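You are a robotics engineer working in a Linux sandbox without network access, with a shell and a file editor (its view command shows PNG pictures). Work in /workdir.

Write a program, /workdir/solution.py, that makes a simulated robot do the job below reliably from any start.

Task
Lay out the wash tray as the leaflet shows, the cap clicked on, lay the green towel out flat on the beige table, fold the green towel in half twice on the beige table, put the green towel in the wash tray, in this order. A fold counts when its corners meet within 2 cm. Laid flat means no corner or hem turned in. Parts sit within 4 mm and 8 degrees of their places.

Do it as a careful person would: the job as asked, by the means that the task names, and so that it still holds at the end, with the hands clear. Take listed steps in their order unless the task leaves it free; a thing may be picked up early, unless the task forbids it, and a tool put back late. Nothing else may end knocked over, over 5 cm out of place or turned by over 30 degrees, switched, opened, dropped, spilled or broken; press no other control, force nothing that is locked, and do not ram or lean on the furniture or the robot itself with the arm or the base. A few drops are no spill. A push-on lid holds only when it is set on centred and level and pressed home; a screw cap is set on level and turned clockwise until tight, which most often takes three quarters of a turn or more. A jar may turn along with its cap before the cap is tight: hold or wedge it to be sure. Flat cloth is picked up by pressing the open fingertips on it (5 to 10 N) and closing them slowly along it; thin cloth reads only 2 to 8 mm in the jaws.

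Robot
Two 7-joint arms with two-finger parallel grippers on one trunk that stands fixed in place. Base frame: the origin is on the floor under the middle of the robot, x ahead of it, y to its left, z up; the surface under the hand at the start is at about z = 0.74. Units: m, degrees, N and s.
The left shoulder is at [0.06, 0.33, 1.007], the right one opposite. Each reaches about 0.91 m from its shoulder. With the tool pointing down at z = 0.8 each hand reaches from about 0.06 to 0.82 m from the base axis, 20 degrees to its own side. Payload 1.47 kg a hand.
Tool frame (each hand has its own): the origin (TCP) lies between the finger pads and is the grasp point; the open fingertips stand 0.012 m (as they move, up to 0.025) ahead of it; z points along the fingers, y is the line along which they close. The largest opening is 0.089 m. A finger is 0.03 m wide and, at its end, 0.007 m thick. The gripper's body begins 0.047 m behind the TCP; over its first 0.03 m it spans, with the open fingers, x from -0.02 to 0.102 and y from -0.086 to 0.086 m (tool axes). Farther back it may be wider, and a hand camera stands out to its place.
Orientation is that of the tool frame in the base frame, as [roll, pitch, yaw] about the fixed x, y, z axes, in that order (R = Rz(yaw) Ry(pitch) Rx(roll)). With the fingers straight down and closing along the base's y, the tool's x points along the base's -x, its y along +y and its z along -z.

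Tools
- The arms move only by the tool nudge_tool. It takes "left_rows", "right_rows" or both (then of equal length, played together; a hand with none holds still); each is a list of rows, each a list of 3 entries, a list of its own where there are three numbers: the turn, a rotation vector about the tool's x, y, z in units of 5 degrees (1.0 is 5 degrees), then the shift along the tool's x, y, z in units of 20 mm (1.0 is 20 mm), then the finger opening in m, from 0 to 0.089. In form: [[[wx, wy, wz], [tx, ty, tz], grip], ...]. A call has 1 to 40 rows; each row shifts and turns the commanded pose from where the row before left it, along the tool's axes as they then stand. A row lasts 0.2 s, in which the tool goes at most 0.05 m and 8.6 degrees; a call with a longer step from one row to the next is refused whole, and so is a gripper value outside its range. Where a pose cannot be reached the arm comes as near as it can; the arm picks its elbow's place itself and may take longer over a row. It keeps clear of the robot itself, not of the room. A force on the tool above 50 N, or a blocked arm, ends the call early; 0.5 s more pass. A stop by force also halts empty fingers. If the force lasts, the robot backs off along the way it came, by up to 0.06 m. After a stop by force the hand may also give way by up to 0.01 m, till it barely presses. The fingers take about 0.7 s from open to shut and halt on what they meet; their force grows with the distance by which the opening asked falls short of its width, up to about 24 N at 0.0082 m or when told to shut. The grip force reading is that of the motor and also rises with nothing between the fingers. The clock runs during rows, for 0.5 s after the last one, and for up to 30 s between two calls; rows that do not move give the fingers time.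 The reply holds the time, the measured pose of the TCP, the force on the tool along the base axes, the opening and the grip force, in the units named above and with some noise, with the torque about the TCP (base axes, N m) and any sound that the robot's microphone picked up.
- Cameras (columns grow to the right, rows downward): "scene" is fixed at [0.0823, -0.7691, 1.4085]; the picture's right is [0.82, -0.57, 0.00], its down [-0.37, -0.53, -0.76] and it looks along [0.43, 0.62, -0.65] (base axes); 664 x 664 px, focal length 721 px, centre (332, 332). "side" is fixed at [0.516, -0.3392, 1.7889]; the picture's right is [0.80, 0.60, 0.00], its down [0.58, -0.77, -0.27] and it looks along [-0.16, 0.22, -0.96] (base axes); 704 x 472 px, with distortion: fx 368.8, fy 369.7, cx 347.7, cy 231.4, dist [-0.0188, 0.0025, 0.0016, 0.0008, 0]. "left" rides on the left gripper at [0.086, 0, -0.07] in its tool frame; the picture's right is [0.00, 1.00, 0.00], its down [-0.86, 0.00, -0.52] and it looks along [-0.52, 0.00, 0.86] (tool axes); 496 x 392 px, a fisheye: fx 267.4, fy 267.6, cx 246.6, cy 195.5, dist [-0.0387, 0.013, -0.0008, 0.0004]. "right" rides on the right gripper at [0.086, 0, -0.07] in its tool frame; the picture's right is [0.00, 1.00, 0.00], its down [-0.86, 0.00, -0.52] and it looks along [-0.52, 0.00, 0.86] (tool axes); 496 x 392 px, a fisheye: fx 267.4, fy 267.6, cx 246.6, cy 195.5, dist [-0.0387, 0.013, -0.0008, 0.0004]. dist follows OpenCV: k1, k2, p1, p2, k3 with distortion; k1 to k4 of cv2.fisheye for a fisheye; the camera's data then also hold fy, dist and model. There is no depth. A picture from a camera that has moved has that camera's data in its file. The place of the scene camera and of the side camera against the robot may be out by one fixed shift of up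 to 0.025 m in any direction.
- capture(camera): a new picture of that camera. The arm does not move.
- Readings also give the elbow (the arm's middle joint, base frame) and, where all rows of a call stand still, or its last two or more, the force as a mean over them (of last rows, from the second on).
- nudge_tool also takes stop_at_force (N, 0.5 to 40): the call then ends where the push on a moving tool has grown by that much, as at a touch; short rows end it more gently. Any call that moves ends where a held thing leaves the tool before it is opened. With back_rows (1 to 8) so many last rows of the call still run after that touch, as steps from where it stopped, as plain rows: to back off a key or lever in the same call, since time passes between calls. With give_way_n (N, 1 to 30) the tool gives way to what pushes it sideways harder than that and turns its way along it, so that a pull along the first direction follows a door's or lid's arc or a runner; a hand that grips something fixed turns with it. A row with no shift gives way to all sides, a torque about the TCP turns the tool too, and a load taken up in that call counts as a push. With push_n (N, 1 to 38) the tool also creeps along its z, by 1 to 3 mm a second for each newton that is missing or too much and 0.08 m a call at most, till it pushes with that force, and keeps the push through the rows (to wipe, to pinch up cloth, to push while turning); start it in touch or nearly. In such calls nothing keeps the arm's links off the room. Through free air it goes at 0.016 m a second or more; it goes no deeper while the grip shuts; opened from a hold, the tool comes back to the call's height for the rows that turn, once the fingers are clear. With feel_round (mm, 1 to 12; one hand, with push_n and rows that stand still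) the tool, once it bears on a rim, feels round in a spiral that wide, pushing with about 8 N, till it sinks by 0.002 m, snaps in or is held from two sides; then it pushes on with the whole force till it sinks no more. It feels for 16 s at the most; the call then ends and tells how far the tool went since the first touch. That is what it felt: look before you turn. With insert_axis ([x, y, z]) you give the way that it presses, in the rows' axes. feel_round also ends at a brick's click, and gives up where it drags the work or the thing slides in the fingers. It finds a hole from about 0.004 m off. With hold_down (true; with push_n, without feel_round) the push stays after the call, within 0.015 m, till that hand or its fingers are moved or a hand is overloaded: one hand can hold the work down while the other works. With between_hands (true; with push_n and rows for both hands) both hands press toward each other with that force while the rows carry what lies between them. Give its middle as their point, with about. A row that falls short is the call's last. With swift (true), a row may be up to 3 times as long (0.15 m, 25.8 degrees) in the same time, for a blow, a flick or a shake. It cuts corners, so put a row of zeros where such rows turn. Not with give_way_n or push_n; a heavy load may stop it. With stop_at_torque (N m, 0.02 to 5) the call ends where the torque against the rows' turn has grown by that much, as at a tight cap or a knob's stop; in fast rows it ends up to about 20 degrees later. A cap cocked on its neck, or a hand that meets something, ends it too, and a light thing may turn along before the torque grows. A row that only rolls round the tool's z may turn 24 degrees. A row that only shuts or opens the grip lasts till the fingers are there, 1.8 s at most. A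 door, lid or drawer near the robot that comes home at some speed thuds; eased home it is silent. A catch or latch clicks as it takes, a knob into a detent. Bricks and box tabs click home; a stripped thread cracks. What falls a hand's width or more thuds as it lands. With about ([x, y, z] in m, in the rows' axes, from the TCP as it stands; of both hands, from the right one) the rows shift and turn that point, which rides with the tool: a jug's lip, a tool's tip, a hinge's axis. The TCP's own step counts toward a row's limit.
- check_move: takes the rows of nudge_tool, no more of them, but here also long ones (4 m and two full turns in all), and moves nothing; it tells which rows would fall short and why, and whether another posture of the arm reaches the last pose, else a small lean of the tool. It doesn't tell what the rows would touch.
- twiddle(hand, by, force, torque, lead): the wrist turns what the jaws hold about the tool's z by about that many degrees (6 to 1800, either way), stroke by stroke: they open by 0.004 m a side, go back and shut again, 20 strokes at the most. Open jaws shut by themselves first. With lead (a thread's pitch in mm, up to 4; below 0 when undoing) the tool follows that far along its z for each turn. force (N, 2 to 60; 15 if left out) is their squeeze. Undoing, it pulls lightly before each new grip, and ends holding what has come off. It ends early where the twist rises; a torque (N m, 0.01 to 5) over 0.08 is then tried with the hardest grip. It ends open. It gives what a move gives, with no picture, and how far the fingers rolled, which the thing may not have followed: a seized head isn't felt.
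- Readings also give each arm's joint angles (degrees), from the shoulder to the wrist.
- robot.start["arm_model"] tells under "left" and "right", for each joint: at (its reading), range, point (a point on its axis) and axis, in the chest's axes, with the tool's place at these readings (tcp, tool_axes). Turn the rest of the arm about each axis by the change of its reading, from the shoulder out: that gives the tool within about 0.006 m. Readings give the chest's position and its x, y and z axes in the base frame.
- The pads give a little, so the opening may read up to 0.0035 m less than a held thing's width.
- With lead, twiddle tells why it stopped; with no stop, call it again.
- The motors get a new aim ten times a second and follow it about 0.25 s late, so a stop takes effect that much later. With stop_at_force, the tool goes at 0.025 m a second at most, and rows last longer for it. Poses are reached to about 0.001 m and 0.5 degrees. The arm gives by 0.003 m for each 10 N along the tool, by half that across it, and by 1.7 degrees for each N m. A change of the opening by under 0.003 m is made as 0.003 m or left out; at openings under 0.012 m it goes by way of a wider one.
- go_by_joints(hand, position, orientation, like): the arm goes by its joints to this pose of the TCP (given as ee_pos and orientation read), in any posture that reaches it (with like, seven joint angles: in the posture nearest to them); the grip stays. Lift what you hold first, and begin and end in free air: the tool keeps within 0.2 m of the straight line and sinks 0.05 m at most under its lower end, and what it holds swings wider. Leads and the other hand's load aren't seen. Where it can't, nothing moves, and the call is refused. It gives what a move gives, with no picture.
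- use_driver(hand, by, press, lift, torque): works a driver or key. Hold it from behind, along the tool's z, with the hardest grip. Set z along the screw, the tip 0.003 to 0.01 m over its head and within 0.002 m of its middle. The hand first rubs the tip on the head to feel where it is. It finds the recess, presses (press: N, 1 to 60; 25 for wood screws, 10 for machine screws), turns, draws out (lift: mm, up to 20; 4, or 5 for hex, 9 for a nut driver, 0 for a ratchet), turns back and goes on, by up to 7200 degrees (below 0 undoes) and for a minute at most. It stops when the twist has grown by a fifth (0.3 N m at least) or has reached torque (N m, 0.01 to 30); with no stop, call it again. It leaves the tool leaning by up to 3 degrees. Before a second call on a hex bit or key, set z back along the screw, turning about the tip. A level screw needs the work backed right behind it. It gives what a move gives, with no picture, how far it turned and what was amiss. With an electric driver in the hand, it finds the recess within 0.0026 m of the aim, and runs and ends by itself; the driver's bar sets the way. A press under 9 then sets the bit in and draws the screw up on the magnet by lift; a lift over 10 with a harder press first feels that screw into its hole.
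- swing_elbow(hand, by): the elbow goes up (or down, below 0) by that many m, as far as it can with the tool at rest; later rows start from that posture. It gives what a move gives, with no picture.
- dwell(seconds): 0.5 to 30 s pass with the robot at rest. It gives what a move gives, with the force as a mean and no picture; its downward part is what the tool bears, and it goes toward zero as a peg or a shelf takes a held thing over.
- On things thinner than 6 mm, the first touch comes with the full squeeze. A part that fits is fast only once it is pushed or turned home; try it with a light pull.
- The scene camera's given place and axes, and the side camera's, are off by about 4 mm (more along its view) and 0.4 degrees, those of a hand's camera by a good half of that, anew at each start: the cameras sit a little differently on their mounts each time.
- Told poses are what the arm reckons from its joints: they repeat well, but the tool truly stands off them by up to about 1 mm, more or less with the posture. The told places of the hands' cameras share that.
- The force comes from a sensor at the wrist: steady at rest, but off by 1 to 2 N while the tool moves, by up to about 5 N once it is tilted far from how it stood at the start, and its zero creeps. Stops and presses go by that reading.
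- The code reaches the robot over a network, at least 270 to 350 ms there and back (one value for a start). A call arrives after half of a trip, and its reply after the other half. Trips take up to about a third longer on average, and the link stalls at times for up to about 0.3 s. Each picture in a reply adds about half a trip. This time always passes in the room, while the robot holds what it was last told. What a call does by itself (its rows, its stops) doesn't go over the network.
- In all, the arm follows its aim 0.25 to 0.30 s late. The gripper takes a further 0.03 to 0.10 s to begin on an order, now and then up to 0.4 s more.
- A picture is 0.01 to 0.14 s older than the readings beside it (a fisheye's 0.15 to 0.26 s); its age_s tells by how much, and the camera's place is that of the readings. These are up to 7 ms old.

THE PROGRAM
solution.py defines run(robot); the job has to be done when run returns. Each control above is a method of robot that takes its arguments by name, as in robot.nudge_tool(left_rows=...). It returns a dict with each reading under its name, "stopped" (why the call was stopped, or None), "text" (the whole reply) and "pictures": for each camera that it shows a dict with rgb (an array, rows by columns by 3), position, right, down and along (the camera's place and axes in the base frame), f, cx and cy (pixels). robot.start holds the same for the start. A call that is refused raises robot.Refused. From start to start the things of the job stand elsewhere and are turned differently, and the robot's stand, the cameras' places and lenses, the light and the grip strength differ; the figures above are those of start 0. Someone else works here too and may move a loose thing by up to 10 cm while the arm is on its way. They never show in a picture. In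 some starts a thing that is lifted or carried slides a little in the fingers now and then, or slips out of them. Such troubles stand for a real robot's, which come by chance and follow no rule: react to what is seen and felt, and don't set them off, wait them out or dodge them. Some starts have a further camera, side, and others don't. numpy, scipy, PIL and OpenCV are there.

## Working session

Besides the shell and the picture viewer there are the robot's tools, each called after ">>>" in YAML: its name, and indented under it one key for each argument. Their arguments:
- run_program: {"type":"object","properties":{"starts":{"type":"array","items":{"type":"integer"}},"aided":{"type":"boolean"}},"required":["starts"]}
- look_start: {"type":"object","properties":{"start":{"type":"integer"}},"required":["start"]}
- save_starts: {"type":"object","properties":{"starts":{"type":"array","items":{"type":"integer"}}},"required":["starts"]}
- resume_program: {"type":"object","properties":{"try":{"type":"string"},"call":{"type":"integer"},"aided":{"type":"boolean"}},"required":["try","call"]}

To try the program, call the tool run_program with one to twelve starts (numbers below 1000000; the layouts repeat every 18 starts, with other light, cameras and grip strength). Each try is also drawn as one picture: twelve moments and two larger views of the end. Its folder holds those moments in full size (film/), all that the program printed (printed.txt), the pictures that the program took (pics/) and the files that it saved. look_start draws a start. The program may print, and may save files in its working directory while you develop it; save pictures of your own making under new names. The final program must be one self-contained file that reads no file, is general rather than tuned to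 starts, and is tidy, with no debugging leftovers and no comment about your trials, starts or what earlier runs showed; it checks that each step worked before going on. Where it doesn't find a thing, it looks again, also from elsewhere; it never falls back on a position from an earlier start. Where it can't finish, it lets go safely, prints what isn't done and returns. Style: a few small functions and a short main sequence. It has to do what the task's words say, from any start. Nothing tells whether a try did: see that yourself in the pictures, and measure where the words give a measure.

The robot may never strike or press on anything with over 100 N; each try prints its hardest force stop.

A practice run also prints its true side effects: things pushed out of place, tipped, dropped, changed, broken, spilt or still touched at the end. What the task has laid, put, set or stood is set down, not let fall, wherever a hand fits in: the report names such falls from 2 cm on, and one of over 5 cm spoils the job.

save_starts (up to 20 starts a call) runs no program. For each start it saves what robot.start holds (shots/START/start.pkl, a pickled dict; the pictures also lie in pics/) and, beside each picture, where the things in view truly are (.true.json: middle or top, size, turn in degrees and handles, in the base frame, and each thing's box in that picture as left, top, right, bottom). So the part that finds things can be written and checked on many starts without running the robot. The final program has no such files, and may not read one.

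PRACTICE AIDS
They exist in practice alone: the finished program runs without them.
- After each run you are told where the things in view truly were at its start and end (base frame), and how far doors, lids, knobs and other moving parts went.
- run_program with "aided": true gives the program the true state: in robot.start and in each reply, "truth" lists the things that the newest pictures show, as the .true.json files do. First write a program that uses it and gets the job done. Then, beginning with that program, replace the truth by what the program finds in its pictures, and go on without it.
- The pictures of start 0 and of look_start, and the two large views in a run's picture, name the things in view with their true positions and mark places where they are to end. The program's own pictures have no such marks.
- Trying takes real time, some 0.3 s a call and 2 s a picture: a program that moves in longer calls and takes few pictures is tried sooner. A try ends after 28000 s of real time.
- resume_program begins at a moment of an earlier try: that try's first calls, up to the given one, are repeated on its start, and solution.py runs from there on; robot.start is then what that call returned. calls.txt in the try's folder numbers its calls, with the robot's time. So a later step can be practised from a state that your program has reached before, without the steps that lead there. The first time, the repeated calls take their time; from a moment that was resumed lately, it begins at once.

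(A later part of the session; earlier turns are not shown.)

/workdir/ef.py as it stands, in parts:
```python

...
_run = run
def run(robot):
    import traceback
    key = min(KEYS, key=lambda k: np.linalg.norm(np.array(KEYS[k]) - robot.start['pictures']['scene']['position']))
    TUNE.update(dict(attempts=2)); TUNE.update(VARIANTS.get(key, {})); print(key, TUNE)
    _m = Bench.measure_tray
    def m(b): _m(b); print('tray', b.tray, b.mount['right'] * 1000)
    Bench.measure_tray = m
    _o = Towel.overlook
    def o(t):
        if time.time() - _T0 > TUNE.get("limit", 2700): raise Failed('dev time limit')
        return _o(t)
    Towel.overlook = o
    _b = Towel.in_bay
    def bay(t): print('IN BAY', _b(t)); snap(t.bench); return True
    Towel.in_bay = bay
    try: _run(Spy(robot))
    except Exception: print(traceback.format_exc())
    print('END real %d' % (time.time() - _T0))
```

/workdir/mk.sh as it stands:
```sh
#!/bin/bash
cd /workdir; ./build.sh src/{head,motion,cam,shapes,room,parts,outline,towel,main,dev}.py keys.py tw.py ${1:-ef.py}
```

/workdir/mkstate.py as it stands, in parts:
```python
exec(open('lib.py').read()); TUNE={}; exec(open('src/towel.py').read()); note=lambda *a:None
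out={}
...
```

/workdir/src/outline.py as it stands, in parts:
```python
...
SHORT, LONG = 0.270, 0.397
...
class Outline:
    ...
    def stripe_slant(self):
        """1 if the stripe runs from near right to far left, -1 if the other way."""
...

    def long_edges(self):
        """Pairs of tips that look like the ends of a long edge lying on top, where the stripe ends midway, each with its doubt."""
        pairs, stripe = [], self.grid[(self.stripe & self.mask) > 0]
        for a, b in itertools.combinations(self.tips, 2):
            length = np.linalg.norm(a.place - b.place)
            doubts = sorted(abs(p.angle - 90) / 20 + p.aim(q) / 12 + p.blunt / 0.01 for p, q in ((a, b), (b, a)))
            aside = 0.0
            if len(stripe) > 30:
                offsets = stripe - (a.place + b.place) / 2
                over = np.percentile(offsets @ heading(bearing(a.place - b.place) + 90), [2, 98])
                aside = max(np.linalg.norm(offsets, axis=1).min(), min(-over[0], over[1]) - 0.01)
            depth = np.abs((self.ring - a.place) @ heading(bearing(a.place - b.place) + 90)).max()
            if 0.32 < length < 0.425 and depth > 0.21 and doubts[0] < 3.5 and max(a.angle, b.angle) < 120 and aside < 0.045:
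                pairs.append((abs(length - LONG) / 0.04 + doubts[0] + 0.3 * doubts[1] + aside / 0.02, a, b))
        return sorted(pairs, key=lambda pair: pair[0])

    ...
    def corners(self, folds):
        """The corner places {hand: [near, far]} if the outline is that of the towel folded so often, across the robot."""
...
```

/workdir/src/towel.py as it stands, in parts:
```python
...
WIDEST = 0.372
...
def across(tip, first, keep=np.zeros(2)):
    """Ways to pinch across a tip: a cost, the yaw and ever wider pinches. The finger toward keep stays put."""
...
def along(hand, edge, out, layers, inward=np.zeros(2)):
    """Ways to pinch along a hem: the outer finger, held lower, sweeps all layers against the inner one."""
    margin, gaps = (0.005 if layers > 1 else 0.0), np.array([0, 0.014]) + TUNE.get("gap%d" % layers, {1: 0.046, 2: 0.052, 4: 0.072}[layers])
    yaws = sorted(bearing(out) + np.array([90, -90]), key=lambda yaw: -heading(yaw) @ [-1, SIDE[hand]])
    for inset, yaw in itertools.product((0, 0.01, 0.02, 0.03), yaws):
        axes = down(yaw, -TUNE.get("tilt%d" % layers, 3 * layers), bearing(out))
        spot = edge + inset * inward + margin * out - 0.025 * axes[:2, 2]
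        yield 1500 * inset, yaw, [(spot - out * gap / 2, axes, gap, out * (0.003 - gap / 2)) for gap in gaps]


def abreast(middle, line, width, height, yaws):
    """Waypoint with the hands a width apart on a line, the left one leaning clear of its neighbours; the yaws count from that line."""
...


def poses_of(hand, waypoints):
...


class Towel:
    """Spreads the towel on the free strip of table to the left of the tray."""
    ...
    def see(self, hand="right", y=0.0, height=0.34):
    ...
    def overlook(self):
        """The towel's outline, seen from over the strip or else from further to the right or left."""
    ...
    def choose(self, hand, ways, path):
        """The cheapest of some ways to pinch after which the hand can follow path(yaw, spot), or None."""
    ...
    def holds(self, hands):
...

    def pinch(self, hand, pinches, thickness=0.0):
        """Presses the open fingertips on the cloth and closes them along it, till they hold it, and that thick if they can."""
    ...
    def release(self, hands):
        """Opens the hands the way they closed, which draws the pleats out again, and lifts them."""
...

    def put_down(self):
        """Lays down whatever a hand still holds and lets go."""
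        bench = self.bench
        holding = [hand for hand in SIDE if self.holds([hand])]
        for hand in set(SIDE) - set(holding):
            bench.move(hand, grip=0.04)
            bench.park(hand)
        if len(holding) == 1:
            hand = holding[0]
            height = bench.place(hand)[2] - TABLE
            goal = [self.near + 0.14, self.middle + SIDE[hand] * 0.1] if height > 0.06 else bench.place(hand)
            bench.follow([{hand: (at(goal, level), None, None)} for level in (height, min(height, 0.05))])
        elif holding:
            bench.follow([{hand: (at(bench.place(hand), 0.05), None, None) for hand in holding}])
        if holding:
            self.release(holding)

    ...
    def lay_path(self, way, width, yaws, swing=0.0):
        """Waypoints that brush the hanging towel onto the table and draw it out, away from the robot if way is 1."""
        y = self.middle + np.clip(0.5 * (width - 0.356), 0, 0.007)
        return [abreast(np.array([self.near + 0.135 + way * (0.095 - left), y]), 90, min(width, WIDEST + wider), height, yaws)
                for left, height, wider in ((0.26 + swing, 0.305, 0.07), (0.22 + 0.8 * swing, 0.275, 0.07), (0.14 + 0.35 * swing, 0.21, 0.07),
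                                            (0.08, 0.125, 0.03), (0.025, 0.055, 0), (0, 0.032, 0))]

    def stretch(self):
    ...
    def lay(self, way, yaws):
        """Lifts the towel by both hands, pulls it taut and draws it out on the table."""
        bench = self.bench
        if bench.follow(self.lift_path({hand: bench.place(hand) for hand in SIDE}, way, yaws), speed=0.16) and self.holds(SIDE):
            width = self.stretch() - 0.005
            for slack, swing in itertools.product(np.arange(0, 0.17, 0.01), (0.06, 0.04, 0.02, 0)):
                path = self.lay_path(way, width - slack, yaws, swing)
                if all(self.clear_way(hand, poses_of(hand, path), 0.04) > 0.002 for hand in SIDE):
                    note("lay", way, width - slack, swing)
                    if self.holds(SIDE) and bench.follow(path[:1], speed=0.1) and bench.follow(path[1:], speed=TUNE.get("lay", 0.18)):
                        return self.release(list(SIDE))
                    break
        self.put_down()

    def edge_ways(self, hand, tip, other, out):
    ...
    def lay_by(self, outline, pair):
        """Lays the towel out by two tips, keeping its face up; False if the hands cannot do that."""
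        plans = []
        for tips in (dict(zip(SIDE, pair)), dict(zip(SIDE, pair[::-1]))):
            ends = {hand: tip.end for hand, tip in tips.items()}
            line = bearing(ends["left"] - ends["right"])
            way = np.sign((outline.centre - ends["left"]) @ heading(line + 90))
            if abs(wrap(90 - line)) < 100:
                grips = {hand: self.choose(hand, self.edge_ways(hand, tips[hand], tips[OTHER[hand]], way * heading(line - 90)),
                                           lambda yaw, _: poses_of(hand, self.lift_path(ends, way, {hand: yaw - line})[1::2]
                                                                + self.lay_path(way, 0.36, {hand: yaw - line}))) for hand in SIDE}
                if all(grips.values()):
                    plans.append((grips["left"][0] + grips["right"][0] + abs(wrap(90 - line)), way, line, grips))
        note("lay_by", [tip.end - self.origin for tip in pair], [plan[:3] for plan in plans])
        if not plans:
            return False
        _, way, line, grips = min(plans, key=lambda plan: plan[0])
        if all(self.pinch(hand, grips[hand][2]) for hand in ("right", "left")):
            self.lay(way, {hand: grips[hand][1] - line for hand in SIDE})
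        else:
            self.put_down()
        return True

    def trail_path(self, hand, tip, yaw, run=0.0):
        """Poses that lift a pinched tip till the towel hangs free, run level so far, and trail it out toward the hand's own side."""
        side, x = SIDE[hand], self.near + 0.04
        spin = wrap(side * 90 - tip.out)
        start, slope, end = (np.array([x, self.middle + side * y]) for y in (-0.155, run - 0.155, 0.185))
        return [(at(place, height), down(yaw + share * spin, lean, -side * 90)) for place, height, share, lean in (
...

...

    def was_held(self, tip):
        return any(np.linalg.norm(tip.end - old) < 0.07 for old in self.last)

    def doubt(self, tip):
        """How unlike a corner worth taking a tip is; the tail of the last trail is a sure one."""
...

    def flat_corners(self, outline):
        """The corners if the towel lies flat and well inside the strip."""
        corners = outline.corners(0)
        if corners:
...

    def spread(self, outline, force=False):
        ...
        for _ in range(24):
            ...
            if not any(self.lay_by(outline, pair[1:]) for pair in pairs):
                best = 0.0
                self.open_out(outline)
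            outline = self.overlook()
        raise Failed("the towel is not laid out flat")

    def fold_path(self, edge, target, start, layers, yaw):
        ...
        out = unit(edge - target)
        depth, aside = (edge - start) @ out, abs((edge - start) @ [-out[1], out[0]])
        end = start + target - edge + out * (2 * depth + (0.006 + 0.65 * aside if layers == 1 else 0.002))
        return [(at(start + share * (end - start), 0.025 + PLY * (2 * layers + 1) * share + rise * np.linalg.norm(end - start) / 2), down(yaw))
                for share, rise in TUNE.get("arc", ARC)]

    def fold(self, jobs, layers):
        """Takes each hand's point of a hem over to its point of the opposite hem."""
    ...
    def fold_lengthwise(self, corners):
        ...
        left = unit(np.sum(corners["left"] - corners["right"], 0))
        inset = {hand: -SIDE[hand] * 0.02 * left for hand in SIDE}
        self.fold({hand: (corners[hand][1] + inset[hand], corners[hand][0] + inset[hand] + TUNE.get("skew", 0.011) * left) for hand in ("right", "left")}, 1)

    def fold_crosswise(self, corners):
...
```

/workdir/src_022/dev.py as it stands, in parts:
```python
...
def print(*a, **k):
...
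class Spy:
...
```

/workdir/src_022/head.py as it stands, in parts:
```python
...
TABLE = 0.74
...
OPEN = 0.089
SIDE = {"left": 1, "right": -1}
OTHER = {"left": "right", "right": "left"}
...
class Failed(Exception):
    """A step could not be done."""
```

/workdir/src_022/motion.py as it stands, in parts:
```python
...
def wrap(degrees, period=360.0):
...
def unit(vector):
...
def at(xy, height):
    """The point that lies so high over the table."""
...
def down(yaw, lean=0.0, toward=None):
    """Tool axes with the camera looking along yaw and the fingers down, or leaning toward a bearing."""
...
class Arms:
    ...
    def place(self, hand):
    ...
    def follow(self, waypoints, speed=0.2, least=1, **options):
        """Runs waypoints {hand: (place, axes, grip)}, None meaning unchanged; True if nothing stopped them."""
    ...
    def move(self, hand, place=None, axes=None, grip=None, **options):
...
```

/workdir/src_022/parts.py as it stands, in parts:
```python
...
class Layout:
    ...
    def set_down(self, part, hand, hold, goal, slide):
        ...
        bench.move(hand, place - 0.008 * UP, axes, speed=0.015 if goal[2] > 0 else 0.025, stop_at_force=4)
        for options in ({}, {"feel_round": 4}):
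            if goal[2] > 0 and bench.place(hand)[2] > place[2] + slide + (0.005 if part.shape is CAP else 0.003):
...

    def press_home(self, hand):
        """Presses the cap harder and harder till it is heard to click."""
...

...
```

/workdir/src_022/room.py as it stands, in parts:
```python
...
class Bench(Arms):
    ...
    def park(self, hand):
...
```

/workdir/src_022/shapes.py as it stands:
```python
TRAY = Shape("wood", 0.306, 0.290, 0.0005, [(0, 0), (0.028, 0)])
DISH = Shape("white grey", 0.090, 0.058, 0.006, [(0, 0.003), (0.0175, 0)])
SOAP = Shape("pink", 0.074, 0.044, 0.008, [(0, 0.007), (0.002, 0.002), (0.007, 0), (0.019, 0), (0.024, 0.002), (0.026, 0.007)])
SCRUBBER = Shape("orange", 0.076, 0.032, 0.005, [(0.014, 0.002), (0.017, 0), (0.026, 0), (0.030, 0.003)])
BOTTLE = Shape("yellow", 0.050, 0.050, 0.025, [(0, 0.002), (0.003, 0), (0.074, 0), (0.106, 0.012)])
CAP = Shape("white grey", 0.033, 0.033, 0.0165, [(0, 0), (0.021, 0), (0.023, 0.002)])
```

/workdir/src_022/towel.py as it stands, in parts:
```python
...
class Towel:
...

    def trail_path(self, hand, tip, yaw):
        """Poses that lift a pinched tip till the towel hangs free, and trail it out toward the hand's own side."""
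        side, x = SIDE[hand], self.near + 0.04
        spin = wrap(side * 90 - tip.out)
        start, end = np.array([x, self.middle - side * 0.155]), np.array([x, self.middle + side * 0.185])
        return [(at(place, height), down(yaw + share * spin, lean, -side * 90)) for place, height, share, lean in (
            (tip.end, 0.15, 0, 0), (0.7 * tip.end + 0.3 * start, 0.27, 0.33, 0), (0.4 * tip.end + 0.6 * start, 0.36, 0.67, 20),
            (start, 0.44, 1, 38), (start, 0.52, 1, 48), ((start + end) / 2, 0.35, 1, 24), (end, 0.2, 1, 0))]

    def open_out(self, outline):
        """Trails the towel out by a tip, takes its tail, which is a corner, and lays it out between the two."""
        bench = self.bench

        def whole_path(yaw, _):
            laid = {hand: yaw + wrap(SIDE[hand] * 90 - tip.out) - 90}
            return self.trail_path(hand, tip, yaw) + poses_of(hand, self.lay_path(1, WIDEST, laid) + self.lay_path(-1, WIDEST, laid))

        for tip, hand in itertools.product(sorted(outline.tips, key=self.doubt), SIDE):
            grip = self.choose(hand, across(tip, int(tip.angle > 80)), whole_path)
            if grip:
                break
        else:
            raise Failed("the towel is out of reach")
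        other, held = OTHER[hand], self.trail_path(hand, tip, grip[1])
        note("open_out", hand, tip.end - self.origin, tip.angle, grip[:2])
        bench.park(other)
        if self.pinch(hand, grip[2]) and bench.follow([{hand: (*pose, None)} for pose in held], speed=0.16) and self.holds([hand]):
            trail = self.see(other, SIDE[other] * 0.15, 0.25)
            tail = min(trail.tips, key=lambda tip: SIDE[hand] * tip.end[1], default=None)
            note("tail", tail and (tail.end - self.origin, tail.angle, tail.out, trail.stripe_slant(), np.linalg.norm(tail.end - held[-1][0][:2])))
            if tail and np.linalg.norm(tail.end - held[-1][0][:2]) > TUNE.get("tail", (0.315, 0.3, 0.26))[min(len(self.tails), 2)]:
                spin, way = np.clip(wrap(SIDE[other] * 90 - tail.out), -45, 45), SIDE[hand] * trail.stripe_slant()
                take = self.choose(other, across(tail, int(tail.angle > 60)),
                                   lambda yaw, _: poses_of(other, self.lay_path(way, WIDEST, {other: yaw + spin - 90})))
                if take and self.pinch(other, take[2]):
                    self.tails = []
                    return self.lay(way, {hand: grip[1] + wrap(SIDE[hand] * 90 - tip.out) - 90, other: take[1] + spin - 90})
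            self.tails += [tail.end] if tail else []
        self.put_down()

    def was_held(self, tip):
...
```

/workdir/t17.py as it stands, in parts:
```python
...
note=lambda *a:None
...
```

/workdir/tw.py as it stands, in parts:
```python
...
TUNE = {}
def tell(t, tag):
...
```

```bash
cd /workdir; cat > t23.py <<'E'
import glob,re,numpy as np
def cs(l): return np.array(eval(re.search(r'\[\[.*?\]\]',l).group(0)))[:,:2]
def spread(c): return int(max(np.linalg.norm(a-b) for a in c for b in c))
for f in sorted(glob.glob('runs/0*_start*/log.txt')):
    L=[l for l in open(f).read().split('\n') if not l.startswith('  #') and 'TRUE' not in l]
    for i,l in enumerate(L):
        if l.startswith('stow'):
            try:
                b=[x for x in L[:i] if x.startswith('RESULT')][-1]; k=[j for j in range(i,len(L)) if L[j].startswith('RESULT')][0]
                P=[re.sub(r'(\.\d{4})\d+',r'\1',x[6:]) for x in L[i:k] if x.startswith('pinch')]
                A,B=cs(b),cs(L[k]); d=(B-B.mean(0))-(A-A.mean(0))
                print(f.split('/')[1],spread(A),'->',spread(B),d[:,1].round().astype(int),P)
            except Exception as e: pass
E
python3 t23.py | cut -c1-220
```

```text
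017_start12 17 -> 23 [-4 -1  3  3] ['right 0.0720 0.0172 20.0 0.0349']
017_start2 15 -> 36 [ 20  -2  -8 -10] ['right 0.064 0.0145 17.7 0.0353']
017_start3 162 -> 155 [-1  5  3 -8] ['right 0.054 0.0157 17.0 0.0413']
017_start4 25 -> 32 [-6 -4 11 -2] ['right 0.064 0.0136 19.0 0.0359']
018_start1 19 -> 21 [ 0  0  2 -1] ['right 0.072 0.0177 22.0 0.0353']
018_start10 16 -> 20 [-4 -2  3  2] ['right 0.072 0.0178 21.7 0.0343']
019_start24 29 -> 35 [ 5  3 -5 -3] ['right 0.072 0.0171 24.6 0.0342']
019_start27 17 -> 15 [ 3  2 -3 -1] ['right 0.072 0.0157 23.2 0.0351']
021_start27 12 -> 9 [ 4  0 -1 -2] ['right 0.072 0.0159 23.9 0.0350']
022_start33 12 -> 13 [-1 -1  0  2] ['right 0.072 0.018 25.0 0.0344']
022_start35 16 -> 16 [-2 -2  3  2] ['right 0.072 0.0163 18.8 0.0343']
022_start38 20 -> 40 [ -7 -11  16   3] ['right 0.072 0.014 23.3 0.0345']
022_start44 15 -> 17 [-2  0  2  0] ['right 0.072 0.0187 24.5 0.0347']
023_start39 28 -> 24 [24 -9 -7 -8] ['right 0.072 0.0156 15.6 0.0342']
023_start43 9 -> 9 [-2 -2  2  2] ['right 0.072 0.0181 23.0 0.0355']
023_start46 26 -> 25 [ 0 -2  2 -2] ['right 0.072 0.0161 21.1 0.0344']
```

```bash
cd /workdir; for r in 022_start33 022_start35 022_start38 023_start39 023_start46 019_start27 021_start27; do echo == $r; awk '/^stow/{p=1} p&&/^  #/{print}' runs/$r/log.txt | grep nudge | sed -n '1,8p' | cut -c1-140 | sed 's/q\[.*\]//' ; done
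```

```text
== 022_start33
  #370 822.4 (1.9) nudge  r [0.3716, 0.088, 0.7991] F[-0.4, -0.3, -0.3] g71.5/0  
  #371 825.1 (5.6) nudge {'stop_at_force': 5} r [0.3715, 0.0867, 0.7669] F[-0.8, -0.7, 1.4] g72.0/0  STOP
  #372 828.0 (14.5) nudge {'push_n': 7} r [0.3713, 0.1144, 0.7734] F[-1.0, -2.6, 8.5] g18.5/26  
  #373 829.2 (5.9) nudge  r [0.3705, 0.1189, 0.7745] F[-0.4, -2.3, 6.4] g18.0/25  
  #374 835.5 (30.7) nudge  r [0.346, -0.371, 0.7839] F[-1.0, 2.3, 8.5] g18.0/25  
  #375 836.6 (5.2) nudge  r [0.3448, -0.3718, 0.7878] F[-0.2, 0.6, 2.3] g17.5/24  
  #376 838.7 (8.7) nudge  r [0.3448, -0.4033, 0.7872] F[-0.5, 0.2, 0.6] g72.5/0  
  #377 840.8 (2.5) nudge  r [0.345, -0.4035, 1.0099] F[-0.3, -0.3, -0.7] g72.5/0  
== 022_start35
  #385 879.0 (2.4) nudge  r [0.3625, 0.1276, 0.8003] F[0.2, -0.2, -1.0] g72.5/0  
  #386 881.6 (5.8) nudge {'stop_at_force': 5} r [0.3631, 0.1283, 0.7665] F[-0.1, -0.6, 0.9] g72.5/0  STOP
  #387 884.6 (14.9) nudge {'push_n': 7} r [0.3622, 0.1548, 0.7737] F[0.4, -2.4, 6.8] g16.3/19  
  #388 885.9 (7.6) nudge  r [0.3617, 0.1595, 0.7743] F[0.2, -2.0, 5.5] g16.3/19  
  #389 892.3 (39.2) nudge  r [0.3466, -0.3188, 0.7826] F[-0.5, 2.7, 8.1] g15.1/16  
  #390 893.4 (6.8) nudge  r [0.3455, -0.3204, 0.7858] F[0.6, 1.2, 2.6] g14.9/16  
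  #391 895.5 (11.1) nudge  r [0.345, -0.3516, 0.7846] F[0.1, 0.1, -0.1] g72.0/0  
  #392 898.0 (6.5) nudge  r [0.345, -0.3521, 1.0102] F[0.4, 0.1, -0.9] g71.5/0  
== 022_start38
  #377 813.2 (1.6) nudge  r [0.3668, 0.0301, 0.8014] F[-0.2, -0.1, 0.4] g71.7/0  
  #378 815.9 (6.1) nudge {'stop_at_force': 5} r [0.3651, 0.03, 0.7654] F[-0.3, -0.2, 2.0] g71.7/1  STOP
  #379 819.2 (18.0) nudge {'push_n': 7} r [0.365, 0.0566, 0.7739] F[0.5, -2.8, 8.9] g14.0/24  
  #380 820.4 (6.7) nudge  r [0.3639, 0.0611, 0.7746] F[-0.2, -2.0, 6.6] g14.0/23  
  #381 826.7 (30.9) nudge  r [0.3483, -0.4233, 0.783] F[-1.3, 4.6, 13.9] g13.7/22  
  #382 827.7 (5.2) nudge  r [0.3469, -0.4248, 0.7857] F[0.2, 2.0, 4.0] g13.7/22  
  #383 829.7 (8.4) nudge  r [0.3459, -0.4569, 0.7843] F[0.0, 0.2, -0.1] g72.5/0  
  #384 832.0 (5.5) nudge  r [0.3467, -0.4564, 1.0099] F[0.1, -0.2, -0.4] g72.5/0  
== 023_start39
  #365 875.0 (2.1) nudge  r [0.3465, 0.0243, 0.8015] F[0.2, 0.2, -0.6] g72.0/0  
  #366 877.7 (7.4) nudge {'stop_at_force': 5} r [0.3471, 0.0257, 0.766] F[-0.1, 0.4, 1.1] g72.0/0  STOP
  #367 880.6 (14.8) nudge {'push_n': 7} r [0.3495, 0.0526, 0.7736] F[0.5, -2.5, 8.4] g16.1/16  
  #368 881.9 (8.0) nudge  r [0.3487, 0.0575, 0.7742] F[-0.2, -2.2, 6.5] g15.6/16  
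  #369 888.3 (32.7) nudge  r [0.3452, -0.4195, 0.7829] F[-0.1, 3.5, 8.2] g15.2/15  
  #370 889.6 (8.7) nudge  r [0.3441, -0.4201, 0.7864] F[0.8, 0.5, 1.1] g15.2/14  
  #371 891.7 (10.6) nudge  r [0.344, -0.4518, 0.7862] F[0.1, 0.4, -0.5] g72.5/0  
  #372 893.9 (6.0) nudge  r [0.3437, -0.452, 1.0098] F[0.1, -0.2, -0.4] g72.5/0  
== 023_start46
  #426 975.6 (1.7) nudge  r [0.3698, -0.0059, 0.8007] F[-0.2, -0.2, -0.1] g71.6/0  
  #427 978.2 (6.2) nudge {'stop_at_force': 5} r [0.3706, -0.0069, 0.7664] F[-0.5, -0.3, 1.1] g71.6/1  STOP
  #428 981.0 (16.0) nudge {'push_n': 7} r [0.3736, 0.0199, 0.7738] F[-0.4, -2.5, 7.6] g16.3/23  
  #429 982.3 (8.9) nudge  r [0.3732, 0.0249, 0.7745] F[-0.5, -1.5, 5.2] g16.1/21  
  #430 988.7 (34.7) nudge  r [0.3997, -0.4697, 0.7818] F[-1.1, 4.5, 12.7] g15.1/19  
  #431 989.8 (6.0) nudge  r [0.3988, -0.4708, 0.7851] F[0.5, 0.6, 3.1] g15.1/18  
  #432 991.8 (11.0) nudge  r [0.3978, -0.5019, 0.7831] F[-0.8, 0.4, 0.1] g72.0/0  
  #433 994.0 (4.4) nudge  r [0.3985, -0.5025, 1.0104] F[-0.4, 0.2, -0.3] g72.0/0  
== 019_start27
  #406 964.3 (2.3) nudge  r [0.3393, 0.0247, 0.7998] F[-0.3, -1.6, -0.1] g71.6/0  
  #407 966.9 (7.2) nudge {'stop_at_force': 5} r [0.3389, 0.0249, 0.7666] F[-0.5, -1.9, 0.8] g71.6/0  STOP
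  #408 970.4 (20.9) nudge {'push_n': 7} r [0.3394, 0.0525, 0.7735] F[-0.8, -4.2, 8.3] g15.9/24  
  #409 971.7 (8.7) nudge  r [0.3386, 0.0576, 0.7751] F[-0.8, -3.6, 5.6] g15.7/23  
  #410 978.0 (37.6) nudge  r [0.3477, -0.4192, 0.7823] F[-1.5, 2.4, 10.2] g14.8/22  
  #411 979.1 (6.1) nudge  r [0.3466, -0.4207, 0.7858] F[-0.8, 0.1, 3.1] g14.8/21  
  #412 981.1 (11.7) nudge  r [0.3453, -0.452, 0.785] F[-0.5, -0.7, -0.7] g71.9/0  
  #413 983.5 (5.7) nudge  r [0.3465, -0.4524, 1.0096] F[-0.5, -1.0, -0.8] g71.9/0  
== 021_start27
  #42 968.0 (2.5) nudge  r [0.3406, 0.0302, 0.7999] F[-0.4, -1.4, -0.2] g71.9/0  
  #43 970.6 (5.6) nudge {'stop_at_force': 5} r [0.3408, 0.0307, 0.7666] F[-0.6, -1.8, 0.9] g71.9/0  STOP
  #44 973.6 (14.5) nudge {'push_n': 7} r [0.341, 0.0578, 0.7743] F[-0.8, -3.8, 8.8] g15.9/24  
  #45 975.0 (7.9) nudge  r [0.3403, 0.0621, 0.775] F[-0.7, -3.7, 6.9] g15.9/24  
  #46 981.3 (34.1) nudge  r [0.348, -0.4187, 0.7827] F[-0.9, 2.5, 9.9] g14.8/21  
  #47 982.4 (7.2) nudge  r [0.347, -0.4204, 0.7861] F[-0.2, 0.5, 2.9] g14.8/20  
  #48 984.5 (10.7) nudge  r [0.3468, -0.4514, 0.7847] F[-0.6, -0.6, -0.2] g71.9/0  
  #49 986.8 (5.3) nudge  r [0.3453, -0.4518, 1.0097] F[-0.6, -0.2, -0.7] g71.9/0  
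```

```bash
cd /workdir; cp -r src src_023; python3 - <<'E'
import re
p='src/shapes.py'; s=open(p).read()
s=s.replace("[(0, 0), (0.021, 0), (0.023, 0.002)]","[(0.003, 0), (0.0225, 0), (0.0245, 0.002)]"); open(p,'w').write(s)

p='src/parts.py'; s=open(p).read()
old=s[s.index("        for options in ({}, {\"feel_round\": 4}):"):s.index("    def press_home")]
new='''        limit = place[2] + slide + (0.005 if part.shape is CAP else 0.003)
        for options in ({}, {"feel_round": 4}):
            if goal[2] > 0 and bench.place(hand)[2] > limit:
                bench.move(hand, least=10, push_n=8, **options)
        note("down", bench.place(hand) - place, slide)
        if goal[2] > 0 and part.shape is CAP:
            return bench.place(hand)[2] < limit + 0.002 and self.press_home(hand)
        return goal[2] == 0 or place[2] - 0.006 < bench.place(hand)[2] < limit + 0.001

'''
s=s.replace(old,new); open(p,'w').write(s)

p='src/towel.py'; s=open(p).read()
a=s.index("    def trail_path("); b=s.index("    def was_held(")
s=s[:a]+'''    def trail_path(self, hand, tip, yaw):
        """Poses that lift a pinched tip till the towel hangs free, and trail it out toward the hand's own side."""
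        side, x = SIDE[hand], self.near + 0.04
        spin = wrap(side * 90 - tip.out)
        start, end = np.array([x, self.middle - side * 0.155]), np.array([x, self.middle + side * 0.185])
        return [(at(place, height), down(yaw + share * spin, lean, -side * 90)) for place, height, share, lean in (
            (tip.end, 0.15, 0, 0), (0.7 * tip.end + 0.3 * start, 0.27, 0.33, 0), (0.4 * tip.end + 0.6 * start, 0.36, 0.67, 20),
            (start, 0.44, 1, 38), (start, 0.52, 1, 48), ((start + end) / 2, 0.35, 1, 24), (end, 0.2, 1, 0))]

    def trail(self, outline):
        """Trails the towel out by its likeliest corner; gives the hand that holds it and that hand's yaw, or None."""
        def whole_path(yaw, _):
            laid = {hand: yaw + wrap(SIDE[hand] * 90 - tip.out) - 90}
            return self.trail_path(hand, tip, yaw) + poses_of(hand, self.lay_path(1, WIDEST, laid) + self.lay_path(-1, WIDEST, laid))

        for tip in sorted(outline.tips, key=lambda tip: tip.angle + 80 * self.was_held(tip) - 80 * self.was_tail(tip)):
            for hand in ("right", "left") if self.was_tail(tip) else SIDE:
                grip = self.choose(hand, across(tip, int(tip.angle > 80)), whole_path)
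                if grip:
                    note("open_out", hand, tip.end - self.origin, tip.angle, grip[:2])
                    self.bench.park(OTHER[hand])
                    path = [{hand: (*pose, None)} for pose in self.trail_path(hand, tip, grip[1])]
                    held = self.pinch(hand, grip[2]) and self.bench.follow(path, speed=0.16) and self.holds([hand])
                    return held and (hand, grip[1] + wrap(SIDE[hand] * 90 - tip.out))
        raise Failed("the towel is out of reach")

    def open_out(self, hand, yaw):
        """Takes the tail of the trailed towel too, if it has come to its full length, and lays it out between the two hands."""
        other = OTHER[hand]
        outline = self.see(other, SIDE[other] * 0.15, 0.25)
        tell(self, "TRAIL")
        if outline.tips:
            tail = min(outline.tips, key=lambda tip: SIDE[hand] * tip.end[1])
            self.tails.append(tail.end)
            note("tail", tail.end - self.origin, tail.angle, tail.out, outline.stripe_slant(), np.linalg.norm(tail.end - self.bench.place(hand)[:2]))
            if np.linalg.norm(tail.end - self.bench.place(hand)[:2]) > 0.335 - 0.018 * len(self.tails):
                spin, way = np.clip(wrap(SIDE[other] * 90 - tail.out), -45, 45), outline.stripe_slant()
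                take = self.choose(other, across(tail, int(tail.angle > 60)),
                                   lambda yaw, _: poses_of(other, self.lay_path(way, WIDEST, {other: yaw + spin - 90})))
                if take and self.pinch(other, take[2]):
                    self.tails = []
                    self.lay(way, {hand: yaw - 90, other: take[1] + spin - 90})

'''+s[b:]
a=s.index("    def doubt("); b=s.index("    def flat_corners(")
s=s[:a]+'''    def was_tail(self, tip):
        return any(np.linalg.norm(tip.end - tail) < 0.04 for tail in self.tails[-1:])

'''+s[b:]
s=s.replace('''                best = 0.0
                self.open_out(outline)
''','''                best, held = 0.0, self.trail(outline)
                if held:
                    self.open_out(*held)
            self.put_down()
''')
s=s.replace('''            self.lay(way, {hand: grips[hand][1] - line for hand in SIDE})
        else:
            self.put_down()
        return True''','''            self.lay(way, {hand: grips[hand][1] - line for hand in SIDE})
        return True''')
s=s.replace('''                        return self.release(list(SIDE))
                    break
        self.put_down()
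''','''                        self.release(list(SIDE))
                    break
''')
s=s.replace('''        for hand in set(SIDE) - set(holding):
            bench.move(hand, grip=0.04)
            bench.park(hand)
        if len(holding) == 1:
            hand = holding[0]
            height = bench.place(hand)[2] - TABLE
            goal = [self.near + 0.14, self.middle + SIDE[hand] * 0.1] if height > 0.06 else bench.place(hand)
''','''        for hand in set(SIDE) - set(holding):
            if bench.grip[hand] < 0.02:
                bench.move(hand, grip=0.04)
        if len(holding) == 1:
            hand = holding[0]
            bench.park(OTHER[hand])
            height = bench.place(hand)[2] - TABLE
            goal = [self.near + 0.12, self.middle + SIDE[hand] * 0.13] if height > 0.06 else bench.place(hand)
''')
s=s.replace('''        y = self.middle + np.clip(0.5 * (width - 0.356), 0, 0.007)
        return [abreast(np.array([self.near + 0.135 + way * (0.095 - left), y]), 90, min(width, WIDEST + wider), height, yaws)
                for left, height, wider in ((0.26 + swing, 0.305, 0.07), (0.22 + 0.8 * swing, 0.275, 0.07), (0.14 + 0.35 * swing, 0.21, 0.07),
                                            (0.08, 0.125, 0.03), (0.025, 0.055, 0), (0, 0.032, 0))]
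''','''        y, hang = self.middle + np.clip(0.5 * (width - 0.356), 0, 0.007), 0.66 if width > 0.385 else 1.0
        return [abreast(np.array([self.near + 0.135 + way * (0.095 - left), y]), 90, min(width, WIDEST + wider), 0.032 + hang * rise, yaws)
                for left, rise, wider in ((0.26 + swing, 0.273, 0.07), (0.22 + 0.8 * swing, 0.243, 0.07), (0.14 + 0.35 * swing, 0.178, 0.04),
                                          (0.08, 0.093, 0.01), (0.025, 0.023, 0), (0, 0, 0))]
''')
s=s.replace("itertools.product((0, 0.01, 0.02, 0.03), yaws)","itertools.product((0, 0.005, 0.02, 0.03), yaws)")
s=s.replace('''        depth, aside = (edge - start) @ out, abs((edge - start) @ [-out[1], out[0]])
        end = start + target - edge + out * (2 * depth + (0.006 + 0.65 * aside if layers == 1 else 0.002))
''','''        depth = (edge - start) @ out
        end = start + target - edge + out * (2 * depth + 0.003)
        if layers == 1 and np.linalg.norm(edge - start - depth * out) > 0.013:
            end += 0.014 * out + 0.007 * unit(edge - start - depth * out)
''')
s=s.replace('''        inset = {hand: -SIDE[hand] * 0.02 * left for hand in SIDE}
        self.fold({hand: (corners[hand][1] + inset[hand], corners[hand][0] + inset[hand] + TUNE.get("skew", 0.011) * left) for hand in ("right", "left")}, 1)
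''','''        self.fold({hand: (corners[hand][1] + inset * left, corners[hand][0] + (inset + skew) * left)
                   for hand, inset, skew in (("right", 0.02, 0.011), ("left", -0.02, 0.005))}, 1)
''')
s=s.replace('''    for inset, yaw in itertools.product((0, 0.005''','''    margin = TUNE.get("margin%d" % layers, margin)
    for inset, yaw in itertools.product((0, 0.005''')
s=s.replace("gaps = (0.005 if layers > 1 else 0.0), np.array([0, 0.014]) + TUNE.get(\"gap%d\" % layers, {1: 0.046, 2: 0.052, 4: 0.072}[layers])","gaps = (0.005 if layers > 1 else 0.0), np.minimum(OPEN, np.array([0, 0.014]) + TUNE.get(\"gap%d\" % layers, {1: 0.046, 2: 0.052, 4: 0.072}[layers]))")
open(p,'w').write(s)

p='src/outline.py'; s=open(p).read()
s=s.replace('''            if 0.32 < length < 0.425 and depth > 0.21 and doubts[0] < 3.5 and max(a.angle, b.angle) < 120 and aside < 0.045:
                pairs.append((abs(length - LONG) / 0.04 + doubts[0] + 0.3 * doubts[1] + aside / 0.02, a, b))
''','''            likely = aside < 0.045 and depth > 0.21 or self.area < 0.65 * SHORT * LONG and depth > 0.19 and length < 0.405
            if 0.32 < length < 0.425 and doubts[0] < 3.5 and max(a.angle, b.angle) < 120 and likely:
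                pairs.append((abs(length - LONG) / 0.04 + doubts[0] + 0.3 * doubts[1] + min(aside / 0.02, 4), a, b))
''')
open(p,'w').write(s)
E
./mk.sh; cat lib.py | head -40; python3 t17.py 022_start29 022_start33 022_start35 022_start38 022_start40 022_start44 023_start37 023_start39 023_start43 023_start46 023_start48 2>&1 | cut -c1-220
```

```text
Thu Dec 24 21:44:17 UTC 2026
note=print
import pickle, glob, sys, json, time
for f in ['head','motion','cam','shapes','room','parts','outline']: exec(open(f'/workdir/src/{f}.py').read())
np.set_printoptions(precision=4, suppress=True, linewidth=200)
def load(run,n):
    r=pickle.load(open(glob.glob(f'/workdir/runs/{run}/cap{n:03d}.pkl')[0],'rb')); return r
def view(r): return View(list(r['pictures'].values())[0])
def ortho(v,x0,x1,y0,y1,h,res):
    xs=np.arange(x1,x0,-res); ys=np.arange(y1,y0,-res)
    P=np.stack([*np.meshgrid(xs,ys,indexing='ij'),np.full((len(xs),len(ys)),TABLE+h)],-1)
    px=v.pixels(P).astype(np.float32)
    return cv2.remap(np.ascontiguousarray(v.rgb[:,:,::-1]),px[...,0],px[...,1],cv2.INTER_CUBIC)
def tile(ims,cols,out):
    H=max(i.shape[0] for i in ims); W=max(i.shape[1] for i in ims)
    ims=[np.pad(i,((0,H-i.shape[0]),(0,W-i.shape[1]),(0,0))) for i in ims]
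    while len(ims)%cols: ims.append(ims[0]*0)
    cv2.imwrite(out,np.vstack([np.hstack(ims[i:i+cols]) for i in range(0,len(ims),cols)]))
PAL=np.array([(140,170,180),(255,255,255),(120,120,120),(0,0,0),(30,70,120),(0,160,0),(200,160,255),(160,0,200),(0,120,255),(0,230,230),(255,0,0)],np.uint8)
def labimg(v): return (PAL[v.labels]*(0.5+0.5*v.clear[...,None])).astype(np.uint8)
TRUE={'white soap dish':DISH,'pink soap':SOAP,'orange hand scrubber':SCRUBBER,'yellow lotion bottle':BOTTLE,'white push cap':CAP}
import re
def caps(run): return sorted(int(f[-7:-4]) for f in glob.glob(f'/workdir/runs/{run}/cap*.pkl'))
def hmap(pts):
    H=np.zeros((90,150)); i=np.round((pts[:,0]-0.15)/0.01).astype(int); j=np.round((pts[:,1]+0.7)/0.01).astype(int)
    np.maximum.at(H,(i,j),pts[:,2]-TABLE)
    return cv2.resize(cv2.applyColorMap((H[::-1,::-1]/0.27*255).astype(np.uint8),cv2.COLORMAP_TURBO),None,fx=3.3,fy=3.3,interpolation=cv2.INTER_NEAREST)

_B={}
def vw(run,n,mount=np.zeros(6)):
    r=load(run,n); h=list(r['pictures'])[0]; s=int(run.split('start')[1].split('_')[0])
    if (run,h) not in _B:
        import os
        f=f'/workdir/runs/{run}/start.pkl'
        st=pickle.load(open(f if os.path.exists(f) else f'/workdir/shots/{s}/start.pkl','rb')); _B[run,h]=View(st['pictures'][h]).beige
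    v=View(r['pictures'][h],mount,_B[run,h]); v.hand=h; v.truth={t['name']:t for t in r.get('truth') or []}; v.n=n
    return v

class FakeRobot:
    Refused=Exception
    def __init__(s,n): s.start=pickle.load(open(f'/workdir/shots/{n}/start.pkl','rb'))
022_start29 269 a0.52 T+ d7.1 dep255 (55,90) e3
022_start29 292 a0.56 T+ d6.9 dep262 (90,55) e1
022_start29 315 a0.56 T- d-1.0 dep221 (29,140) e10 | T+ d6.9 dep258 (48,91) e4
022_start29 336 a0.59 T+ d6.9 dep258 (92,48) e5 | T+ d3.6 dep265 (28,94) e10
022_start29 398 a0.58 T- d-1.0 dep162 (92,76) e2 | F+ d3.9 dep264 (58,94) e70
022_start29 419 a0.88 F+ d2.4 dep268 (98,78) e54 | F+ d2.9 dep273 (118,91) e49
022_start29 440 a0.96 F+ d2.0 dep273 (88,84) e48 | T+ d1.2 dep278 (94,92) e3
022_start29 461 a0.89 F+ d2.5 dep264 (98,74) e57 | T+ d1.2 dep271 (92,95) e5
022_start33 307 a0.58 T+ d6.1 dep266 (92,51) e7 | T+ d2.9 dep256 (52,101) e5
022_start35 276 a0.55 T- d-1.0 dep253 (173,100) e6 | F+ d4.6 dep234 (85,48) e86 | T+ d6.0 dep240 (48,91) e9
022_start35 297 a0.54 T+ d6.4 dep246 (90,39) e3 | T- d-1.0 dep232 (160,116) e7
022_start35 320 a0.88 T+ d2.1 dep281 (83,68) e4
022_start38 297 a0.52 T+ d7.2 dep249 (90,90) e3
022_start38 318 a0.61 T+ d6.8 dep265 (93,79) e21 | T+ d2.7 dep275 (38,92) e5
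022_start40 287 a0.45 T+ d8.0 dep262 (36,91) e4
022_start40 310 a0.77 F+ d2.7 dep240 (88,119) e41 | F+ d4.1 dep226 (63,67) e42
022_start40 331 a0.42 F+ d10.3 dep206 (52,85) e136
022_start40 446 a0.48 T+ d7.3 dep268 (40,89) e5
022_start40 471 a0.86 F+ d2.6 dep306 (84,89) e56 | T+ d2.9 dep322 (41,85) e5
022_start40 496 a0.92 F+ d3.2 dep317 (85,89) e61 | T+ d2.7 dep321 (43,87) e7
022_start44 337 a0.52 T+ d7.1 dep233 (45,90) e3
022_start44 360 a0.55 F+ d5.3 dep274 (50,95) e51 | T+ d7.4 dep251 (39,91) e3
022_start44 385 a0.75 F+ d4.5 dep278 (53,86) e56 | T+ d4.2 dep270 (88,90) e2
022_start44 410 a0.76 F+ d3.6 dep277 (71,89) e52
022_start44 431 a0.81 T+ d5.7 dep283 (42,89) e23
022_start44 454 a0.84 T+ d4.3 dep282 (71,94) e34 | F+ d3.7 dep279 (86,89) e72
022_start44 475 a0.88 T+ d3.2 dep272 (101,96) e2
023_start37 294 a0.56 T+ d6.7 dep228 (90,70) e2
023_start37 315 a0.57 T+ d7.5 dep239 (70,91) e6
023_start37 336 a0.58 T+ d7.2 dep239 (74,93) e7
023_start39 279 a0.56 T+ d5.5 dep216 (59,95) e12 | T+ d7.2 dep239 (93,90) e3
023_start39 300 a0.90 T+ d2.7 dep277 (50,92) e7 | T+ d1.7 dep270 (95,88) e4
023_start43 298 a0.57 T+ d6.7 dep255 (89,89) e5 | F+ d6.0 dep201 (40,118) e38
023_start43 321 a0.58 T+ d8.4 dep251 (105,65) e3 | T+ d4.3 dep268 (39,105) e7
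023_start46 277 a0.44 T- d-1.0 dep182 (68,92) e17 | T- d-1.0 dep189 (69,89) e2
023_start46 298 a0.59 T+ d7.3 dep222 (91,73) e3 | T+ d4.3 dep272 (49,91) e12
023_start46 321 a0.95 T+ d1.7 dep278 (75,88) e10
023_start46 342 a0.99 T+ d1.9 dep272 (91,88) e8 | T+ d1.2 dep273 (89,91) e4
```

```bash
cd /workdir; python3 - <<'E'
s=open('ef.py').read()
s=s.replace("    try: _run(Spy(robot))","""    _s = Towel.stow
    def stow(t, corners):
        b = t.bench; V = [(0.072, 20), (0.086, 12), (0.06, 22), (0.086, 20), (0.072, 12)]
        TUNE['limit'] = 3000; k = key % 5 if isinstance(key, int) else 0
        for gap, tilt in (V[k:] + V[:k])[:TUNE.get('cycles', 5)]:
            if time.time() - _T0 > 2650: break
            TUNE.update(gap4=gap, tilt4=tilt)
            crease = corners['right'].mean(0); out = unit(crease - corners['left'].mean(0))
            grip = t.choose('right', along('right', crease, out, 4), lambda yaw, _: [])
            print('stow', gap, tilt)
            if not grip or not t.pinch('right', grip[2][:1]): continue
            p = b.place('right')[:2]
            b.follow([{'right': (at(p + d * out, h), down(grip[1]), None)} for d, h in ((-0.01, 0.06), (-0.08, 0.14), (-0.05, 0.11), (-0.01, 0.07), (0.02, 0.037))], speed=0.11)
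            t.release(['right'])
            corners = t.overlook().corners(2)
            if not corners: raise Failed('cycles ended')
        TUNE.update(gap4=0.072, tilt4=12, cycles=0)
        return _s(t, corners)
    Towel.stow = stow
    try: _run(Spy(robot))""")
open('ef.py','w').write(s)
E
head -c 600 keys.py; echo; ./mk.sh; python3 /tmp/sm.py 258 269 279 269 290 307 330 353 368 380; grep -v '^  #' /tmp/fk/log.txt | cut -c1-200 | tail -50; cat /tmp/sm.py
```

```text
KEYS = {0: [(0.0823), (-0.7691), (1.4085)], 1: [(0.7561), (-0.5328), (1.5982)], 2: [(0.3236), (-0.8773), (1.3614)], 3: [(0.1512), (-0.9924), (1.7441)], 4: [(0.3854), (-0.8519), (1.458)], 5: [(0.3608), (-0.5203), (1.5927)], 6: [(0.2262), (-0.8044), (1.3596)], 7: [(0.3192), (-0.5481), (1.5656)], 8: [(0.7875), (-0.5426), (1.6078)], 9: [(0.7312), (0.4014), (1.6242)], 10: [(0.0099), (-1.1473), (1.5356)], 11: [(0.2475), (-0.8066), (1.3952)], 12: [(0.6412), (-0.5255), (1.6247)], 13: [(0.7429), (0.4683), (1.5563)], 14: [(0.7045), (-0.6753), (1.5554)], 15: [(0.1566), (-0.7134), (1.4708)], 16: [(0.7076)
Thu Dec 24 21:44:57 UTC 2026
leaflet [0.39 0.09 0.   0.  ] 51.231255
tail [0.1334 0.1551] 52.19290463987543 -52.651488284045655 1 0.450812925967731
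pinch weak 0.005 0.1
pinch right 0.04 0.005 0.1 0.029000000000000026
span 0.45999999999999996
lay 1 0.45499999999999996 0.06
     TRUE towel [[0.575, -0.146, 0.743], [0.302, -0.143, 0.744], [0.301, 0.242, 0.743], [0.574, 0.252, 0.743]] 0.749 0.98 
RESULT see real 3 [[180, 195], [-93, 198], [-94, 583], [179, 593]] z [3, 4, 3, 3] d01,12,23,30,02,13 [273, 385, 273, 398, 474, 479] 9 0.98
   SEEN area 1.02 crease 0.07 [([-96, 194], 81, 5), ([181, 192], 92, 2), ([182, 593], 86, 3), ([-96, 586], 85, 4)]
corners 0 0 [array([0.2776, 0.277 ]), array([0.3925, 0.4005]), np.float64(1.0192368691109244)] [(85, 4), (86, 3), (81, 5), (92, 2)]
corners 0 0 [array([0.2776, 0.277 ]), array([0.3925, 0.4005]), np.float64(1.0192368691109244)] [(85, 4), (86, 3), (81, 5), (92, 2)]
fold {'right': (np.float64(7.43529673266341), np.float64(-91.2351139639297)), 'left': (np.float64(36.29438775425176), np.float64(88.7648860360703))}
pinch weak 0.005 0.1
pinch right 0.046 0.005 0.1 0.029000000000000026
pinch weak 0.005 0.1
pinch left 0.046 0.005 0.1 0.029000000000000026
   PINCHED [[180, 195, 3], [-93, 198, 4], [-94, 583, 3], [179, 593, 3]] top 9 {'l': [140, 554, 29], 'r': [139, 213, 29]}
   ARC [[180, 195, 3], [-93, 198, 4], [-94, 583, 3], [179, 593, 3]] top 9 {'l': [-36, 560, 44], 'r': [-50, 222, 44]}
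   WIPE [[180, 195, 3], [-93, 198, 4], [-94, 583, 3], [179, 593, 3]] top 9 {'l': [-64, 560, 46], 'r': [-78, 222, 46]}
   WIPE [[180, 195, 3], [-93, 198, 4], [-94, 583, 3], [179, 593, 3]] top 9 {'l': [-78, 561, 52], 'r': [-92, 223, 52]}
   WIPE [[180, 195, 3], [-93, 198, 4], [-94, 583, 3], [179, 593, 3]] top 9 {'l': [-98, 561, 60], 'r': [-112, 223, 60]}
     TRUE towel [[0.307, -0.135, 0.758], [0.304, -0.144, 0.744], [0.304, 0.249, 0.743], [0.293, 0.244, 0.746]] 0.761 0.51 
RESULT see real 3 [[-88, 206], [-91, 197], [-91, 590], [-102, 585]] z [18, 4, 3, 6] d01,12,23,30,02,13 [16, 393, 12, 379, 384, 388] 21 0.51
   SEEN area 0.53 crease 0.08 [([-95, 194], 86, 5), ([48, 191], 86, 5), ([36, 599], 85, 7), ([-102, 591], 89, 4)]
corners 1 1 [array([0.1383, 0.1431]), array([0.3974, 0.4078]), np.float64(0.531952607519358)] [(89, 4), (85, 7), (86, 5), (86, 5)]
corners 1 1 [array([0.1383, 0.1431]), array([0.3974, 0.4078]), np.float64(0.531952607519358)] [(89, 4), (85, 7), (86, 5), (86, 5)]
fold {'left': (0, np.float64(-178.63465749997428))}
pinch weak 0.005 0.1
pinch left 0.052 0.005 0.1 0.029000000000000026
   PINCHED [[-88, 206, 18], [-91, 197, 4], [-91, 590, 3], [-102, 585, 6]] top 21 {'l': [-32, 234, 29]}
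   ARC [[-88, 206, 18], [-91, 197, 4], [-91, 590, 3], [-102, 585, 6]] top 21 {'l': [-39, 548, 57]}
   WIPE [[-88, 206, 18], [-91, 197, 4], [-91, 590, 3], [-102, 585, 6]] top 21 {'l': [-40, 564, 57]}
   WIPE [[-88, 206, 18], [-91, 197, 4], [-91, 590, 3], [-102, 585, 6]] top 21 {'l': [-40, 574, 66]}
   WIPE [[-88, 206, 18], [-91, 197, 4], [-91, 590, 3], [-102, 585, 6]] top 21 {'l': [-40, 588, 76]}
     TRUE towel [[0.295, 0.261, 0.753], [0.292, 0.251, 0.758], [0.304, 0.255, 0.743], [0.293, 0.251, 0.746]] 0.781 0.27 
RESULT see real 3 [[-100, 602], [-103, 592], [-91, 596], [-102, 592]] z [13, 18, 3, 6] d01,12,23,30,02,13 [11, 19, 12, 12, 14, 12] 41 0.27
   SEEN area 0.30 crease 0.13 [([-93, 394], 89, 5), ([50, 407], 92, 4), ([34, 620], 89, 5), ([-108, 611], 93, 6)]
corners 2 5 [array([0.1426, 0.1439]), array([0.2174, 0.2137]), np.float64(0.2966694654352085)] [(93, 6), (89, 5), (89, 5), (92, 4)]
corners 2 5 [array([0.1426, 0.1439]), array([0.2174, 0.2137]), np.float64(0.2966694654352085)] [(93, 6), (89, 5), (89, 5), (92, 4)]
stow (0, np.float64(-175.9993625538752))
pinch weak 0.005 0.1
pinch right 0.072 0.005 0.1 0.029000000000000026
pinch weak 0.005 0.1
pinch right 0.086 0.005 0.1 0.029000000000000026
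   PINCHED [[-100, 602, 13], [-103, 592, 18], [-91, 596, 3], [-102, 592, 6]] top 41 {'r': [-27, 473, 29]}
     TRUE towel [[0.277, -0.226, 0.76], [0.273, -0.236, 0.764], [0.285, -0.231, 0.749], [0.274, -0.233, 0.753]] 0.786 0.26 
     TRUE wash tray [0.396, -0.341, 0.754] -90.0 0
RESULT bay real 3 [[-118, 115], [-122, 105], [-110, 110], [-121, 108]] z [20, 24, 9, 13] d01,12,23,30,02,13 [11, 19, 11, 10, 14, 11] 46 0.26
   SEEN area 0.27 crease 0.21 [([-120, -87], 86, 3), ([22, -79], 93, 2), ([17, 108], 93, 8), ([-124, 116], 95, 6)]
corners 2 2 [array([0.1409, 0.1414]), array([0.2032, 0.1861]), np.float64(0.27293590820039176)] [(95, 6), (93, 8), (86, 3), (93, 2)]
in bay -0.12601010346473238 0.023684589774160308 -0.08601298385592981 0.1179987901849315
import sys,pickle,os
sys.path.insert(0,'/workdir'); from fake import Fake
run='022_start33'
import glob
pics=[f'/workdir/runs/{run}/cap{n:03d}.pkl' for n in map(int,sys.argv[1:])]
os.makedirs('/tmp/fk',exist_ok=True); os.chdir('/tmp/fk'); g={}
exec(compile(open('/workdir/solution.py').read(),'solution.py','exec'),g)
L={}; exec(open('/workdir/lib.py').read(),L); b0=L['bench_of'](run)
r=g['Spy'](Fake(f'/workdir/runs/{run}/start.pkl',pics)); b=g['Bench'](r); b.tray,b.clutter,b.leaflet,b.mount=b0.tray,b0.clutter,b0.leaflet,b0.mount
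try: g['Towel'](b,b.leaflet).finish()
except g['Failed'] as e: print('failed',e)
```

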